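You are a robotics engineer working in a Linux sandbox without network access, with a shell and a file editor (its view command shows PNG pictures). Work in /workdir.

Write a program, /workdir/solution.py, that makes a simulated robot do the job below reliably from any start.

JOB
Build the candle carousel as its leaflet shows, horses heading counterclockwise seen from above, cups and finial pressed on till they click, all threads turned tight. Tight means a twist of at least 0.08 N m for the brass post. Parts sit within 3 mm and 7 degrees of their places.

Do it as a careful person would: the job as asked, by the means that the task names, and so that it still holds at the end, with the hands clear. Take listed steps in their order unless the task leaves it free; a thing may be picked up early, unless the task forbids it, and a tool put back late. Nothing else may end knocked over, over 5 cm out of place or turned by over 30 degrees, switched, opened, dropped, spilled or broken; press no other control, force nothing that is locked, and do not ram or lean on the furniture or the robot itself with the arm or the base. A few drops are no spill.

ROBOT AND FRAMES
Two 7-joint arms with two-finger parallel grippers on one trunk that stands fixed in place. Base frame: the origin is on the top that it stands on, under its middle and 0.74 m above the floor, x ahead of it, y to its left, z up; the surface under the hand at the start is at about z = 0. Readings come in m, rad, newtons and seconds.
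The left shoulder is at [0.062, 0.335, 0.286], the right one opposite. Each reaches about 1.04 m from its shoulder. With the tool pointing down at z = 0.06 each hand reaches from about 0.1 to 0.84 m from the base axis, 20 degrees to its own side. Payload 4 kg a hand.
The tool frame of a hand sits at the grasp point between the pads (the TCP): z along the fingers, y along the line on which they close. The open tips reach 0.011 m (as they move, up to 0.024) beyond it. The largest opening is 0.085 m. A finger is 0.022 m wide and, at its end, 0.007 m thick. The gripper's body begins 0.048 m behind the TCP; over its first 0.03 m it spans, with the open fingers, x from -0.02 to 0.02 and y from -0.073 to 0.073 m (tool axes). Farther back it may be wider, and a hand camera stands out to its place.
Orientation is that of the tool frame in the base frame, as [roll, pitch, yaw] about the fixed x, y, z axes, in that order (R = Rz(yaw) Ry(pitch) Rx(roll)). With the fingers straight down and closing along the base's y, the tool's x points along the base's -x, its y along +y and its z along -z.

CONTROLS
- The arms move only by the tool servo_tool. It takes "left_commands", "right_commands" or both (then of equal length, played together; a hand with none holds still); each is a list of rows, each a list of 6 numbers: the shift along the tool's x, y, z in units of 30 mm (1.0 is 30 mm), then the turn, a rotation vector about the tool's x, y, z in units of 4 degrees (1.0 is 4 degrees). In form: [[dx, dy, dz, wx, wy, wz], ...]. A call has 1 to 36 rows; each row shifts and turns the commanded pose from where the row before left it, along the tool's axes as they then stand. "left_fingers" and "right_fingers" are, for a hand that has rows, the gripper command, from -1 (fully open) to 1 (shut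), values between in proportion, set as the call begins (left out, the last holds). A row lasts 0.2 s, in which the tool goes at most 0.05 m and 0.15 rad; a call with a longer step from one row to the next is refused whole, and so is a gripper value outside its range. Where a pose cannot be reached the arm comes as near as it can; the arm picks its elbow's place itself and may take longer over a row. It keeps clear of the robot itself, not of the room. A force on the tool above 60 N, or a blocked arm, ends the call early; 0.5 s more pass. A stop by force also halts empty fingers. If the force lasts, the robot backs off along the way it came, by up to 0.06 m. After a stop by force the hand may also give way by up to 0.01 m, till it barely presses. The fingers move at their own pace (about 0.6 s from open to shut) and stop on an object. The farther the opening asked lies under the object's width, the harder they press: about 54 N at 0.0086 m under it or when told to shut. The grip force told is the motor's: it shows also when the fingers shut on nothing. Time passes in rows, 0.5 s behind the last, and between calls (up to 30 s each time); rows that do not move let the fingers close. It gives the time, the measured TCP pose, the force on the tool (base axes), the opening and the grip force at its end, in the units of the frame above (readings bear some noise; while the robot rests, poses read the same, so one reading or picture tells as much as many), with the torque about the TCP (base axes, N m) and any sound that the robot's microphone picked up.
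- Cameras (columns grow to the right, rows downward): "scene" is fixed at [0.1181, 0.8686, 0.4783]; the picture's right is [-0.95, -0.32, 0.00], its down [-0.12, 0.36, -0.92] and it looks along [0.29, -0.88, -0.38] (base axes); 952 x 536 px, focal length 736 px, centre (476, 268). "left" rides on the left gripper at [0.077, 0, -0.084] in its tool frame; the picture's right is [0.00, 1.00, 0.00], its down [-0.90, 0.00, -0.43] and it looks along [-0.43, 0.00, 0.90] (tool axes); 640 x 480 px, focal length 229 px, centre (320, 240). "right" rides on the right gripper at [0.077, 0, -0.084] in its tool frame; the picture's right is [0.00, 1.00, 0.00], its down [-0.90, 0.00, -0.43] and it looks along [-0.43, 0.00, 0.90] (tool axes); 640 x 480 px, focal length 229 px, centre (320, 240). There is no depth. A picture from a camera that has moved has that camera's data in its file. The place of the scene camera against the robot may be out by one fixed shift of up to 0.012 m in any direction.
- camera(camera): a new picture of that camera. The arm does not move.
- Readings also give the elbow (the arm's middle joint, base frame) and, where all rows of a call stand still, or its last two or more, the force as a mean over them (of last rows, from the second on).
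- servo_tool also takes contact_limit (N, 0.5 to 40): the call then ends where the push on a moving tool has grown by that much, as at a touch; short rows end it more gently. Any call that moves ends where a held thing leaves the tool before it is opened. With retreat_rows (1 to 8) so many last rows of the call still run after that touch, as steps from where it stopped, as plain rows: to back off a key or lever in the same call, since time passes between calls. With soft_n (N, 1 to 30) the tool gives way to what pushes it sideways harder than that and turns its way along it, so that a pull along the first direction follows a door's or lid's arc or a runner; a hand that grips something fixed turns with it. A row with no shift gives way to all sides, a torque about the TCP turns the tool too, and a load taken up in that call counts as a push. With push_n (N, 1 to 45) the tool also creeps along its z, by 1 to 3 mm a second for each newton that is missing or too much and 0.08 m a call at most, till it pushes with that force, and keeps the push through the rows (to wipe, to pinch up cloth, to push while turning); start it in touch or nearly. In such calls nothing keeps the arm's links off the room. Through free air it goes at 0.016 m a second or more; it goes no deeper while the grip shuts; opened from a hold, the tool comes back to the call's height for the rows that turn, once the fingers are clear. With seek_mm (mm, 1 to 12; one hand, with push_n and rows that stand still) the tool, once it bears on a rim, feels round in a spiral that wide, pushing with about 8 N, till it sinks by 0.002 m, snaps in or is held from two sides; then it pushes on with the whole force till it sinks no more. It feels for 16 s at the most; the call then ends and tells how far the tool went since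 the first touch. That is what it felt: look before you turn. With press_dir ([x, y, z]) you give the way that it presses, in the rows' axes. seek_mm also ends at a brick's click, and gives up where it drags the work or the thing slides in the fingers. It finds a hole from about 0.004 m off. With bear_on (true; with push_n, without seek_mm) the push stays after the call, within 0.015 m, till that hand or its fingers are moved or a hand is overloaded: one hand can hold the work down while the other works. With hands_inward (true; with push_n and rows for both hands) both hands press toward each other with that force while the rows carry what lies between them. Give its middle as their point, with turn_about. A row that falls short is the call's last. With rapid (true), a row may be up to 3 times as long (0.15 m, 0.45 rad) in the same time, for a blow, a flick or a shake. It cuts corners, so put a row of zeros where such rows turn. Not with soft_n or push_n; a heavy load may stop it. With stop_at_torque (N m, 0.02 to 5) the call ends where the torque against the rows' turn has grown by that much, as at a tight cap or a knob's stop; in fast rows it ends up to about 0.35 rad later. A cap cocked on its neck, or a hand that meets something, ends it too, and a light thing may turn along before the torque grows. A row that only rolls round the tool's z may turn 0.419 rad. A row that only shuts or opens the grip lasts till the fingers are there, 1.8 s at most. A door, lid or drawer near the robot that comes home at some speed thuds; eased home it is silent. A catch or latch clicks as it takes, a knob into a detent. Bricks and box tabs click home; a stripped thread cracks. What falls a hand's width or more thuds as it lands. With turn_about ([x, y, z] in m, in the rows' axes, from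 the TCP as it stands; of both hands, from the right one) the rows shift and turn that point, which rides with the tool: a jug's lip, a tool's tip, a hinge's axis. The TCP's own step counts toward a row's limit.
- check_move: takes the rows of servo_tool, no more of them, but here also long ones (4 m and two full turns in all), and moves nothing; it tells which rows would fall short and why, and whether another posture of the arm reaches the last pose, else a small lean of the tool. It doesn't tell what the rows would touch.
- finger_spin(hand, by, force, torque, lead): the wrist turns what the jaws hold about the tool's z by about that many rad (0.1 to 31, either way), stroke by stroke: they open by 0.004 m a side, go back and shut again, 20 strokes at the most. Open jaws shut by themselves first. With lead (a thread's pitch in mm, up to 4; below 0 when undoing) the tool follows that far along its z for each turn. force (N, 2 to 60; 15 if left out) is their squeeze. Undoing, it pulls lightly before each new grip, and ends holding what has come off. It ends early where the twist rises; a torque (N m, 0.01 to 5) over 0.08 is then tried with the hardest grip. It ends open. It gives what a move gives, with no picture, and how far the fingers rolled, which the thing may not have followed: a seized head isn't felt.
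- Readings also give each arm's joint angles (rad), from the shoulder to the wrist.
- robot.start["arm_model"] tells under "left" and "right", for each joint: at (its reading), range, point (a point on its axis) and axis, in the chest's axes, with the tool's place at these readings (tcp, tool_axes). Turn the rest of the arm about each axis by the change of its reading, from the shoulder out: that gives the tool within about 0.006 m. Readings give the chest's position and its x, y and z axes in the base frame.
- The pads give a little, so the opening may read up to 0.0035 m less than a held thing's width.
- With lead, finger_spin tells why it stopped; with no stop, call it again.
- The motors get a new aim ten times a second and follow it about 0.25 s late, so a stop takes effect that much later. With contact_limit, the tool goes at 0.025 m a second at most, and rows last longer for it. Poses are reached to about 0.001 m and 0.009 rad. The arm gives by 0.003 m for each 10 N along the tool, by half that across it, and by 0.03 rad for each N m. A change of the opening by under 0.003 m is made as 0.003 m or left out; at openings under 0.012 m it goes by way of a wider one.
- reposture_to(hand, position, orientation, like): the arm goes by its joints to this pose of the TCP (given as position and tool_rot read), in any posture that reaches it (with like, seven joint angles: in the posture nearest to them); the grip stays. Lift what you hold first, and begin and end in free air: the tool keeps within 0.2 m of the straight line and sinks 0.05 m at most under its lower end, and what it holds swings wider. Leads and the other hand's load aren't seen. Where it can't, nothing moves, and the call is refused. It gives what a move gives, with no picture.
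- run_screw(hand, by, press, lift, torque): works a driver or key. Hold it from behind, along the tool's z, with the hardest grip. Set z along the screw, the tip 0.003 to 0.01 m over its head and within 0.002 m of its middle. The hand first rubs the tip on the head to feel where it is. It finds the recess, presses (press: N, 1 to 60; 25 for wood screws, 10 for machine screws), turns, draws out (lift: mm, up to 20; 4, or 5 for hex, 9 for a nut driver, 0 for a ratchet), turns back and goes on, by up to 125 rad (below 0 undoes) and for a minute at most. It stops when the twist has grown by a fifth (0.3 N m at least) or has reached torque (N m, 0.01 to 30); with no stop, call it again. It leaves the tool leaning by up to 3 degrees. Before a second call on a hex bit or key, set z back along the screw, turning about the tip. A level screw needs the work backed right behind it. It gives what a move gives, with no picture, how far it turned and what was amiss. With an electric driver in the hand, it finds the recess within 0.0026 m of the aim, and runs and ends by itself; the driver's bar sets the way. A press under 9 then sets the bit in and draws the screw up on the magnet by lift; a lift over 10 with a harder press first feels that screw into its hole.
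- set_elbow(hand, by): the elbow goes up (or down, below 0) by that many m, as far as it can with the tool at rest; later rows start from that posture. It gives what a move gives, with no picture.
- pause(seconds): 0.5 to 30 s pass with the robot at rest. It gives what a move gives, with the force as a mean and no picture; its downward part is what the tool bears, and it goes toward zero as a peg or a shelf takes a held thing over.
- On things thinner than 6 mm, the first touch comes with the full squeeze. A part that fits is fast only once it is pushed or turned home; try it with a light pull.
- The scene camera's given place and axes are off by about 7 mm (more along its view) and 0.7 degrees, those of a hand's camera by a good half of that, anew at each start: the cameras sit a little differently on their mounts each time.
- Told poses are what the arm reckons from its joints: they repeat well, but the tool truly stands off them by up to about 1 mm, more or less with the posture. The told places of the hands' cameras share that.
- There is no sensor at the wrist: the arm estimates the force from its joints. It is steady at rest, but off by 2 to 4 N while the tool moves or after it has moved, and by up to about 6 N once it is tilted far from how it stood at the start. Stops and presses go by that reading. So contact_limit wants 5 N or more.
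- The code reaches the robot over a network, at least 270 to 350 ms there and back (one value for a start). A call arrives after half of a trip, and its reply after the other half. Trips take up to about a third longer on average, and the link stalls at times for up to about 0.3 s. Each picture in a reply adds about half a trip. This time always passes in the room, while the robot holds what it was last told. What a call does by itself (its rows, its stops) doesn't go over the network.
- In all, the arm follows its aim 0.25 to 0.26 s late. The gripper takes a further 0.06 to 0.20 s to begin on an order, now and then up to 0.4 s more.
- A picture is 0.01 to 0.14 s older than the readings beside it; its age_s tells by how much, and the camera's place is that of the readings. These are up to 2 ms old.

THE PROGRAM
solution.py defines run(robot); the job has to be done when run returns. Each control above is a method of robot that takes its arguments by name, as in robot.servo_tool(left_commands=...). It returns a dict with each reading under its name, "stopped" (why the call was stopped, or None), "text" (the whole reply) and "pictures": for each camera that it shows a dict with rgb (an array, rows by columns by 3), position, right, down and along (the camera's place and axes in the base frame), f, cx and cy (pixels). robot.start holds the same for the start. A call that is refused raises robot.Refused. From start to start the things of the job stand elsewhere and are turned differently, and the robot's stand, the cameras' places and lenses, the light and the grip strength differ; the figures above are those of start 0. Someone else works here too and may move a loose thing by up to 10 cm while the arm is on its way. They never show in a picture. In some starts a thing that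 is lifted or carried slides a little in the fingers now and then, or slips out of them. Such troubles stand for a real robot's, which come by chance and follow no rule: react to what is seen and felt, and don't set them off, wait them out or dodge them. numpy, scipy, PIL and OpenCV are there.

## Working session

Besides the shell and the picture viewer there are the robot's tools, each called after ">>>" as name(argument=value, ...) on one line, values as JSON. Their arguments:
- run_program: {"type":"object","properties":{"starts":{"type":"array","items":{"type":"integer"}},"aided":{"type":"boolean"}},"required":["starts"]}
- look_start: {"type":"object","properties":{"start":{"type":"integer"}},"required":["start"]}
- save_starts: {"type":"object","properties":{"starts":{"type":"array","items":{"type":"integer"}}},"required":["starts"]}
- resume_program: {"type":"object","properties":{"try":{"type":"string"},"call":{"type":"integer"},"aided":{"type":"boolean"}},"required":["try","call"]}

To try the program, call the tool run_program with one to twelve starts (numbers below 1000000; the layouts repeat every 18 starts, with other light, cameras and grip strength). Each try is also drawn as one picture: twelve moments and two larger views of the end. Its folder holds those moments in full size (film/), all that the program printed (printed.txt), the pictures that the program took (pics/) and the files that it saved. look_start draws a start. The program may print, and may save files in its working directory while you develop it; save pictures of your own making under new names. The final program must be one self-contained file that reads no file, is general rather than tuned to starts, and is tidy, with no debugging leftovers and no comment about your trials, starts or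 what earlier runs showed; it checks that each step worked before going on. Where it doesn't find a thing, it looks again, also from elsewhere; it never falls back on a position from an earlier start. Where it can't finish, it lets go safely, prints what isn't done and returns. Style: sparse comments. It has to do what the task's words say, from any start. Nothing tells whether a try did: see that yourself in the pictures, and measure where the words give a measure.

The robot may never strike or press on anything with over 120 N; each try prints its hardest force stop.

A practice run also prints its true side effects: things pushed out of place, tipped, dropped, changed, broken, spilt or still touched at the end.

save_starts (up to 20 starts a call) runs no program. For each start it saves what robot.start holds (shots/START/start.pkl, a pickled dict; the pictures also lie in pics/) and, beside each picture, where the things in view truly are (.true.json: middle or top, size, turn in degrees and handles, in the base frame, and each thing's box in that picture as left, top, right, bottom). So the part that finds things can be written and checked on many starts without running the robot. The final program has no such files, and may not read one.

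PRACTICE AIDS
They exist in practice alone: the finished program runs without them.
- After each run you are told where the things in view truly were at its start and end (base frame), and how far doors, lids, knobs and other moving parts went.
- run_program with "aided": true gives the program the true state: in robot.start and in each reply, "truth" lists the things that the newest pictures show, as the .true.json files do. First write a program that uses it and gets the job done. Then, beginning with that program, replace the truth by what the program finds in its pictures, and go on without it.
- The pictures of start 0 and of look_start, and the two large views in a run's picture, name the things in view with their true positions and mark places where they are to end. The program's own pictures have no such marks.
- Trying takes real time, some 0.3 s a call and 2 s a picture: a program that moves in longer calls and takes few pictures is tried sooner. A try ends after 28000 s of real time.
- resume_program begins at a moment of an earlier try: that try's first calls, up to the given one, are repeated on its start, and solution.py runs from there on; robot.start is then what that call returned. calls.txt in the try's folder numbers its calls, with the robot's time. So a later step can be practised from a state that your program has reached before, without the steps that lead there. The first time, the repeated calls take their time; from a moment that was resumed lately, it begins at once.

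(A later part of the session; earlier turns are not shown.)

```bash
cd /workdir && cat src/h_task.py exp/debug.py
```

```text
# ---------------------------------------------------------------- building

# In the leaflet's order: the height of a seated part's foot, how far above that it first meets what it goes on,
# how far above that it may rest before it is pressed or screwed home, and the hand's greatest tilt.
Seat = namedtuple('Seat', 'foot entry slack steepest', defaults=[0.003, STEEPEST])
SEATS = {'cup': Seat(0.022, 0.008, 0.004), 'post': Seat(0.022, 0.010, 0.0065, 0.05), 'turntable': Seat(0.036, 0.158),
         'horse': Seat(0.040, 0.0075), 'candle': Seat(0.034, 0.014), 'canopy': Seat(0.106, 0.088),
         'fan': Seat(0.148, 0.046), 'finial': Seat(0.1845, 0.0095, 0.005)}
POCKET_RADIUS = 0.0391


class Builder(Scene):
    def __init__(self, robot):
        super().__init__(robot)
        self.arm, self.refuge, self.misses = self.arms[0], None, 0

    def seats(self, kind):
        if kind == 'horse':
            turntable = self.of_kind('turntable', True)[0].pose
            poses = [turntable @ spin(angle) @ upright((POCKET_RADIUS, 0, 0), PI / 2) for angle in POCKET_ANGLES]
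        else:
            poses = [self.base.pose @ stud for stud in STUDS] if COUNTS[kind] == 4 else [self.base.pose]
        return [shifted(pose, UP * (SEATS[kind].foot - pose[2, 3])) for pose in poses]

    def free_seats(self, kind):
        return [seat for seat in self.seats(kind)
                if all(norm((seat - part.pose)[:2, 3]) > 0.02 for part in self.of_kind(kind, True))]

    def to_do(self):
        return [kind for kind in SEATS if len(self.of_kind(kind, True)) < COUNTS[kind]]

    def aim(self, goal, within, point=(0, 0, 0)):
        """Goes to the pose, then shifts till that point of the tool is where it should be."""
        arm = self.arm
        arm.servo(blend(arm.pose, goal, 0.015) + [goal])
        for _ in range(3):
            miss = apply(goal, point) - apply(arm.pose, point)
            if norm(miss * (1, 1, 0.3)) < within:
                break
            arm.line(shifted(arm.pose, miss))

    def go_over(self, goal, shift, opening=None):
        self.refuge = None
        if not self.travel(self.arm, shifted(goal, shift), opening):
            raise Trouble('the hand did not get there')
        self.refuge = self.arm.pose

    def fetch(self, plan):
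        arm, part = plan.arm, plan.part
        self.arm, self.misses, arm.width = arm, 0, plan.width
        self.go_over(plan.pick, plan.hover, plan.width + PICK_GAP)
        grip, view, others = inverse(part.pose) @ plan.pick, self.look(arm), self.all_but(part)
        seen = settle(part, [view], others, 0.004, 0.1, (8, 4, 2))
        if score(seen, [view], others) < 0.3:
            raise Trouble(f'the {part.kind} is not where it was')
        part.pose = seen.pose
        pick = part.pose @ grip
        arm.line(shifted(pick, UP * 0.004), 0.006, contact_limit=9)
        if arm.pose[2, 3] > pick[2, 3] + 0.007:
            raise Trouble(f'the hand met something over the {part.kind}')
        self.aim(pick, 0.0006 if part.kind == 'post' else 0.0015)
        arm.stand(opening=plan.width - 0.0086)
        if not arm.grips:
            raise Trouble(f'the {part.kind} is not in the fingers')
        held = inverse(arm.pose) @ part.pose
        arm.load = part.at(shifted(held, (0, inverse(grip)[1, 3] - held[1, 3], 0)))
        self.reference = self.seen_in_hand(self.look(arm))
        arm.servo([shifted(arm.pose, UP * 0.005)] + blend(arm.pose, shifted(arm.pose, plan.hover), 0.015))

    def seen_in_hand(self, view):
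        tool, part = self.arm.pose, self.arm.held
        doubt = [0.003, 0.0005, 0.003, 0, 0.06, 0]
        move = fit([part], [view], self.all_but(), doubt, tool @ frame((0, 0, 0.012)), (8, 4, 2))
        return inverse(tool) @ move @ part.pose

    def press(self, force, **options):
        return self.arm.stand(5, push_n=force, press_dir=(-self.arm.pose[2, :3]).tolist(), **options)

    def insert(self, seat):
        """Lowers the load on to its seat, feeling for the way in wherever it lands on a rim."""
        arm = self.arm
        for _ in range(3):
            height = arm.held.pose[2, 3] - seat[2, 3]
            arm.rise(-height - 0.004, 0.004 if height > 0.03 else 0.002, contact_limit=6)
            if arm.held.pose[2, 3] - seat[2, 3] < SEATS[arm.load.kind].slack:
                return
            self.press(8, seek_mm=3)
        raise Trouble(f'the {arm.load.kind} does not go in')

    def click_home(self):
        for force in (25, 35, 45):
            if 'snap' in str(self.press(force).get('heard')):
                return
        raise Trouble(f'the {self.arm.load.kind} did not click')

    def screw_tight(self):
        arm = self.arm
        for _ in range(4):
            reply = arm.take(self.robot.finger_spin(hand=arm.side, by=12, force=20, torque=0.13, lead=1))
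            if 'torque asked' in str(reply['stopped']):
                return
        raise Trouble('the post did not come tight')

    def release(self, pose, placed):
        arm, part = self.arm, self.arm.load.original
        part.pose, part.placed, arm.load = pose, placed, None
        arm.stand(opening=arm.width + RELEASE_GAP)
        arm.rise(HOVER, 0.012)

    def deliver(self, seat, place):
        arm, part = self.arm, self.arm.load.original
        kind, entry = part.kind, SEATS[part.kind].entry
        views = []
        if part.shape.high[0] > 0.05:
            aside = shifted(place @ frame((-part.shape.high[0] - 0.04, 0, 0)), UP * (entry + 0.04))
            views += self.tour(arm, [aside])
        self.go_over(place, UP * (entry + PLACE_HOVER))
        views.append(self.look(arm))
        if not self.sight_work(views):
            raise Trouble('the base is not where it was')
        self.seen_in_hand(views[-1])
        seat = min(self.seats(kind), key=lambda pose: norm((pose - seat)[:2, 3]))
        if kind != 'horse':
            seat = upright(seat[:3, 3], heading(arm.held.pose[:3, 0]))
        self.aim(shifted(seat @ inverse(arm.load.pose), UP * (entry + 0.004)), 0.0006, arm.load.pose[:3, 3])
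        self.insert(seat)
        if kind in ('cup', 'finial'):
            self.click_home()
        if kind == 'post':
            self.screw_tight()
        self.release(seat, True)
        self.sight_work([self.look(arm)])

    def set_down(self, stops):
        arm = self.arm
        found = onward(arm, stops, self.room_for(None, arm), 0)
        if not found:
            raise Trouble(f'there is no room to put the {arm.load.kind} down')
        self.go_over(found[1], UP * PLACE_HOVER)
        self.seen_in_hand(self.look(arm))
        arm.rise(-arm.held.bottom - 0.003, 0.002, contact_limit=5)
        self.release(shifted(arm.held.pose, -UP * arm.held.bottom), False)

    def free_spots(self, part):
        """Places on the table within easy reach, the roomiest first."""
        points = self.room_for(part).points
        spots = np.array(list(itertools.product(np.arange(0.16, 0.5, 0.02), np.arange(-0.5, 0.7, 0.02))))
        room = np.minimum(cdist(spots, points[points[:, 2] < 0.15, :2]).min(1) - part.shape.radius, 0.06)
        reach = cdist(spots, [arm.shoulder[:2] for arm in self.arms])
        order = np.argsort(0.02 * (ramp(reach, 0.62, 0.8) + ramp(reach, 0.3, 0.15)).sum(1) - room)
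        chosen = []
        for spot in spots[order][room[order] > 0.01]:
            if all(norm(spot - other) > 0.09 for other in chosen):
                chosen.append(spot)
        return chosen[:6]

    def stops(self, part, spot):
        """The poses in which the part could be left at a spot: standing, or lying if it lay before."""
        lying = FALLEN[part.kind][:1] if part.kind != 'horse' and lean(part.pose) > 0.1 else []
        return [upright((*spot, 0), yaw) @ resting(part.kind, tip) for tip in [(0, 0)] + lying
                for yaw in rad(np.arange(0, 360, 30 if part.kind == 'horse' or any(tip) else 360))]

    def put_aside(self):
        part = self.arm.load.original
        self.set_down([stop for spot in self.free_spots(part) for stop in self.stops(part, spot)])

    def staging(self, part, seats):
        """A transfer to a free spot from which the part can be taken to a seat."""
        seat = SEATS[part.kind]
        for spot in self.free_spots(part):
            stops = self.stops(part, spot)
            there = options(self.arms, [part], stops, self.room_for)
            on = options(self.arms, [part.at(stop) for stop in stops], seats, self.room_for, seat.steepest)
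            both = [([plan for plan in there if plan.seat is stop], [plan for plan in on if plan.part.pose is stop])
                    for stop in stops]
            for first, second in sorted(filter(all, both), key=lambda pair: pair[0][0].charge + pair[1][0].charge)[:4]:
                plan = first_feasible(second, self.room_for, seat.entry, 6) and first_feasible(first, self.room_for, 0, 10)
                if plan:
                    return plan
        return None

    def mount(self, kind):
        """Brings one part to its seat, or to where it can be taken with a better grip."""
        seat, seats = SEATS[kind], self.free_seats(kind)
        if not self.arm.load:
            parts = self.of_kind(kind, False)
            if not parts:
                raise Trouble(f'a {kind} is missing')
            plans = [plan for plan in options(self.arms, parts, seats, self.room_for, seat.steepest) if plan.width < 0.04]
            direct = first_feasible(plans, self.room_for, seat.entry)
            plan = direct or next(filter(None, (self.staging(part, seats) for part in parts)), None)
            if not plan:
                raise Trouble(f'there is no way to get a {kind} to its place')
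            self.fetch(plan)
            if not direct:
                return self.set_down([plan.seat])
        found = self.misses < 3 and onward(self.arm, seats, self.room_for(None, self.arm), seat.entry, seat.steepest)
        if found:
            self.deliver(*found)
        else:
            self.put_aside()

    def back_off(self):
        """Gets the hand, with its load if it still has one, up out of the work."""
        arm = self.arm
        if arm.load:
            part, arm.load = arm.load, None
            arm.stand(opening=arm.width - 0.0086)
            if arm.grips:
                arm.load = part
            else:
                self.things.remove(part.original)
        if self.refuge is not None and arm.pose[2, 3] < self.refuge[2, 3] - 0.005:
            if not arm.load:
                arm.stand(opening=max(arm.opening, arm.width + RELEASE_GAP))
            arm.rise(0.012, 0.004)
            arm.line(shifted(self.refuge, UP * 0.005), 0.01)
        self.refuge = None

    def build(self):
        mishaps, upset = Counter(), False
        while self.to_do():
            step = (self.to_do()[0], len(self.work))
            try:
                if upset:
                    spot = self.arm.pose[:3, 3]
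                    self.back_off()
                    self.search(self.arm, self.base.middle if self.arm.load else spot)
                    upset = False
                else:
                    self.mount(step[0])
                    self.park(self.arm)
            except (Trouble, self.robot.Refused) as trouble:
                print('Trouble:', trouble)
                upset, self.misses = True, self.misses + 1
                mishaps[step] += 1
                if mishaps[step] > 5:
                    return

    def stand_down(self):
        if self.arm.load:
            self.back_off()
        if self.arm.load:
            self.put_aside()
        self.park(self.arm)


def run(robot):
    builder = Builder(robot)
    try:
        builder.explore()
        builder.build()
        builder.stand_down()
    except (Trouble, robot.Refused) as trouble:
        print('Stopped:', trouble)
    print('Not done: ' + ', '.join(builder.to_do()) if builder.to_do() else 'The carousel is built.')


import builtins, pickle, time as _time, traceback, os, glob
LOG = open('log.txt', 'w')
np.set_printoptions(suppress=True, linewidth=220)
def log(*a): builtins.print(*a, file=LOG, flush=True)
def mm(v): return np.round(np.asarray(v) * 1000, 1)
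def brief(p): return f'{mm(p[:3,3])} yaw {np.degrees(heading(p[:3,0])):.1f} lean {np.degrees(lean(p)):.1f}'
NAMES = {'carousel base':'base','carousel turntable':'turntable','carousel horse':'horse','striped canopy':'canopy','wooden fan':'fan','short red candle':'candle','brass post':'post','yellow finial':'finial','candle cup':'cup'}
class Proxy:
    def __init__(s, robot, n=0):
        s.r, s.start, s.Refused, s.n, s.truth, s.b = robot, robot.start, robot.Refused, n, None, None
    def __getattr__(s, name):
        def call(**k):
            s.n += 1
            try: r = getattr(s.r, name)(**k)
            except s.Refused as e:
                log(f'  #{s.n} {name} REFUSED {e}'); raise
            if name == 'camera':
                s.truth = r.get('truth'); log(f'  #{s.n} camera {k["camera"]}'); return r
            if name == 'check_move':
                if 'fall short' in r['text']: log(f'  #{s.n} check', r['text'][:230].replace('\n', ' '))
                return r
            side = k.get('hand') or ('left' if 'left_commands' in k else 'right')
            o = {a: (len(b) if a.endswith('commands') else np.round(b, 3).tolist()) for a, b in k.items() if a not in ('hand', 'press_dir', 'like', 'orientation', 'position')}
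            x = {a: b for a, b in r.items() if not a.startswith(('left_', 'right_', 'chest', 'stopped', 'left joints', 'right joints')) and a not in ('time', 'text', 'pictures', 'truth')}
            log(f'  #{s.n} {name[:5]}', ' '.join(f'{a.replace("_commands","").replace("left_","").replace("right_","")}={b}' for a, b in o.items()), f't{r["time"]:.0f}', mm(r[side + '_position']), 'F', np.round(r[side + '_ft_force']), f'w{r[side + "_width"]*1000:.1f}', (r['stopped'] or '')[:70], str(x)[:260] if x else '')
            return r
        return call
def truth_of(b, part):
    T = [t for t in (b.robot.truth or []) if NAMES.get(t['name']) == part.kind]
    if not T: return ''
    t = min(T, key=lambda t: norm(t['centre'] - part.middle))
    return f"TRUTH {mm(t['centre'])} z {t['foot_top_z']} yaw {t['yaw']} tilt {t['tilt']} (mine {mm(part.middle)})"
def hook(cls, name, before=None, after=None):
    f = getattr(cls, name)
    def g(self, *a, **k):
        if before: before(self, *a, **k)
        r = f(self, *a, **k)
        if after: after(self, r, *a, **k)
        return r
    setattr(cls, name, g)
def save_state(b):
    pickle.dump(dict(start={k: v for k, v in b.robot.start.items() if k in ('arm_model', 'chest position')}, things=[(t.kind, t.pose, t.placed) for t in b.things],
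                     leaflets=[(t.pose, t.shape.all_corners) for t in b.fixed if t.kind == 'leaflet'], clutter=b.clutter.astype(np.float16), readings={k: v for k, v in b.arms[0].readings.items() if k.startswith(('left_', 'right_'))},
                     lenses=[(b.lenses[a].mount, b.lenses[a].offset) for a in b.arms]), open(f'state{b.robot.n}.pkl', 'wb'))
def load_state(robot, path):
    S = pickle.load(open(path, 'rb')); robot.start.update(S['start'])
    for k, v in S['readings'].items(): robot.start.setdefault(k, v)
    robot.start['pictures'] = pickle.load(open('/workdir/shots/0/start.pkl', 'rb'))['pictures']
    b = Builder(robot)
    for k, p, placed in S['things']: b.things.append(Thing(k, p)); b.things[-1].placed = placed
    b.fixed += [Thing('leaflet', p, Shape([('paper', c)], 1)) for p, c in S['leaflets']]; b.clutter = S['clutter'].astype(float)
    for a, (m, o) in zip(b.arms, S['lenses']): b.lenses[a].mount, b.lenses[a].offset = m, o
    return b
T0 = _time.time()
def on_mount(b, kind): log(f'== {kind} state{b.robot.n} real {_time.time()-T0:.0f}'); b.arm.load or save_state(b)
hook(Builder, 'mount', on_mount)
hook(Builder, 'fetch', lambda b, p: log(f' plan {p.arm.side} charge {p.charge:.2f} part {brief(p.part.pose)} tilts {np.degrees(tilt_of(p.pick)):.0f}/{np.degrees(tilt_of(p.place)):.0f} cam {p.pick[2,0]:.1f} w {p.width}'),
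     lambda b, r, p: log(' fetched', brief(p.part.pose), truth_of(b, p.part)))
def flip_scores(b, t, views, others):
    if t.kind != 'horse': return ''
    return ' flipped %.2f' % score(settle(turned(t, PI), views, others, 0.004, 0.1, (8, 4, 2)), views, others)
LOOKS = []
def on_look(b, v, arm):
    b.last = v
    LOOKS.append(dict(n=b.robot.n, side=arm.side, offset=v.lens.offset, mount=v.lens.mount, opening=arm.opening, tool=arm.pose, truth=b.robot.truth, things=[(t.kind, t.pose, t.placed) for t in b.things],
                      load=arm.load and (b.things.index(arm.load.original), arm.load.pose), caller=traceback.extract_stack()[-3].name))
    pickle.dump(LOOKS, open('looks.pkl', 'wb'))
hook(Scene, 'look', None, on_look)
def on_aim(b, goal, *a):
    if not b.arm.load and getattr(b, 'plan', None):
        t = b.plan.part; log(' hover score %.2f snug %.2f' % (score(t, [b.last], b.all_but(t)), snugness([t], [b.last], b.all_but(t))), flip_scores(b, t, [b.last], b.all_but(t)), truth_of(b, t))
hook(Builder, 'aim', on_aim)
hook(Builder, 'fetch', lambda b, p: setattr(b, 'plan', p))
hook(Builder, 'seen_in_hand', None, lambda b, r, v: log(' in hand: d', mm((r - b.arm.load.pose)[:3, 3]), np.round(np.degrees(rotvec(r @ inverse(b.arm.load.pose))), 1), 'score %.2f' % score(b.arm.load.at(b.arm.pose @ r), [v], b.all_but()), truth_of(b, b.arm.held)))
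hook(Scene, 'sight_work', None, lambda b, r, v, *a: log(' base', r, '%.2f snug %.2f' % (score(b.base, v, b.all_but(b.base)), snugness(b.work, v, b.all_but(*b.work))), brief(b.base.pose), truth_of(b, b.base), *[brief(t.pose) + truth_of(b, t) for t in b.of_kind('turntable', True) if 'horse' in b.to_do()]))
hook(Builder, 'insert', lambda b, seat: log(' insert at', brief(seat), 'foot', brief(b.arm.held.pose)), lambda b, r, seat: log(' inserted, foot', brief(b.arm.held.pose)))
hook(Builder, 'release', lambda b, *a: setattr(b, 'part', b.arm.load.original))
hook(Builder, 'deliver', lambda b, s, p: log(f' place tilt {np.degrees(tilt_of(p)):.0f} cam {p[2,0]:.1f}'), lambda b, r, s, p: log(' placed score %.2f seen %.2f' % agreement(b.part, b.last, b.all_but(b.part)), 'snug %.2f' % snugness([b.part], [b.last], b.all_but(b.part)), truth_of(b, b.part)))
hook(Scene, 'explore', None, lambda b, r: log(' found', [(t.kind, np.round(t.pose[:2, 3], 3).tolist()) for t in b.things], [(mm(l.offset[:3, 3]), np.round(np.degrees(rotvec(l.offset)), 2)) for l in b.lenses.values()]))
hook(Scene, 'review', None, lambda b, r, *a: log(' review', [(t.kind, np.round(t.pose[:2, 3], 3).tolist(), int(np.degrees(lean(t.pose)))) for t in b.things if not t.placed], 'missing', dict(b.missing(COUNTS))))
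hook(Builder, 'set_down', None, lambda b, r, s: log(' set down', brief(b.part.pose)))
def print(*a): log('PRINT', *a); builtins.print(*a)
_run = run
def run(robot):
    try:
        if 'arm_model' in robot.start and robot.start.get('time', 0) < 0.5: _run(Proxy(robot))
        else:
            path = open('/workdir/resume.txt').read().strip()
            b = load_state(Proxy(robot, int(path.split('state')[-1][:-4])), path); b.build(); b.stand_down(); print(b.to_do())
    except Exception: log(traceback.format_exc()); builtins.print('CRASH', traceback.format_exc()[-200:])
    log('end real %.0f' % (_time.time() - T0))
```

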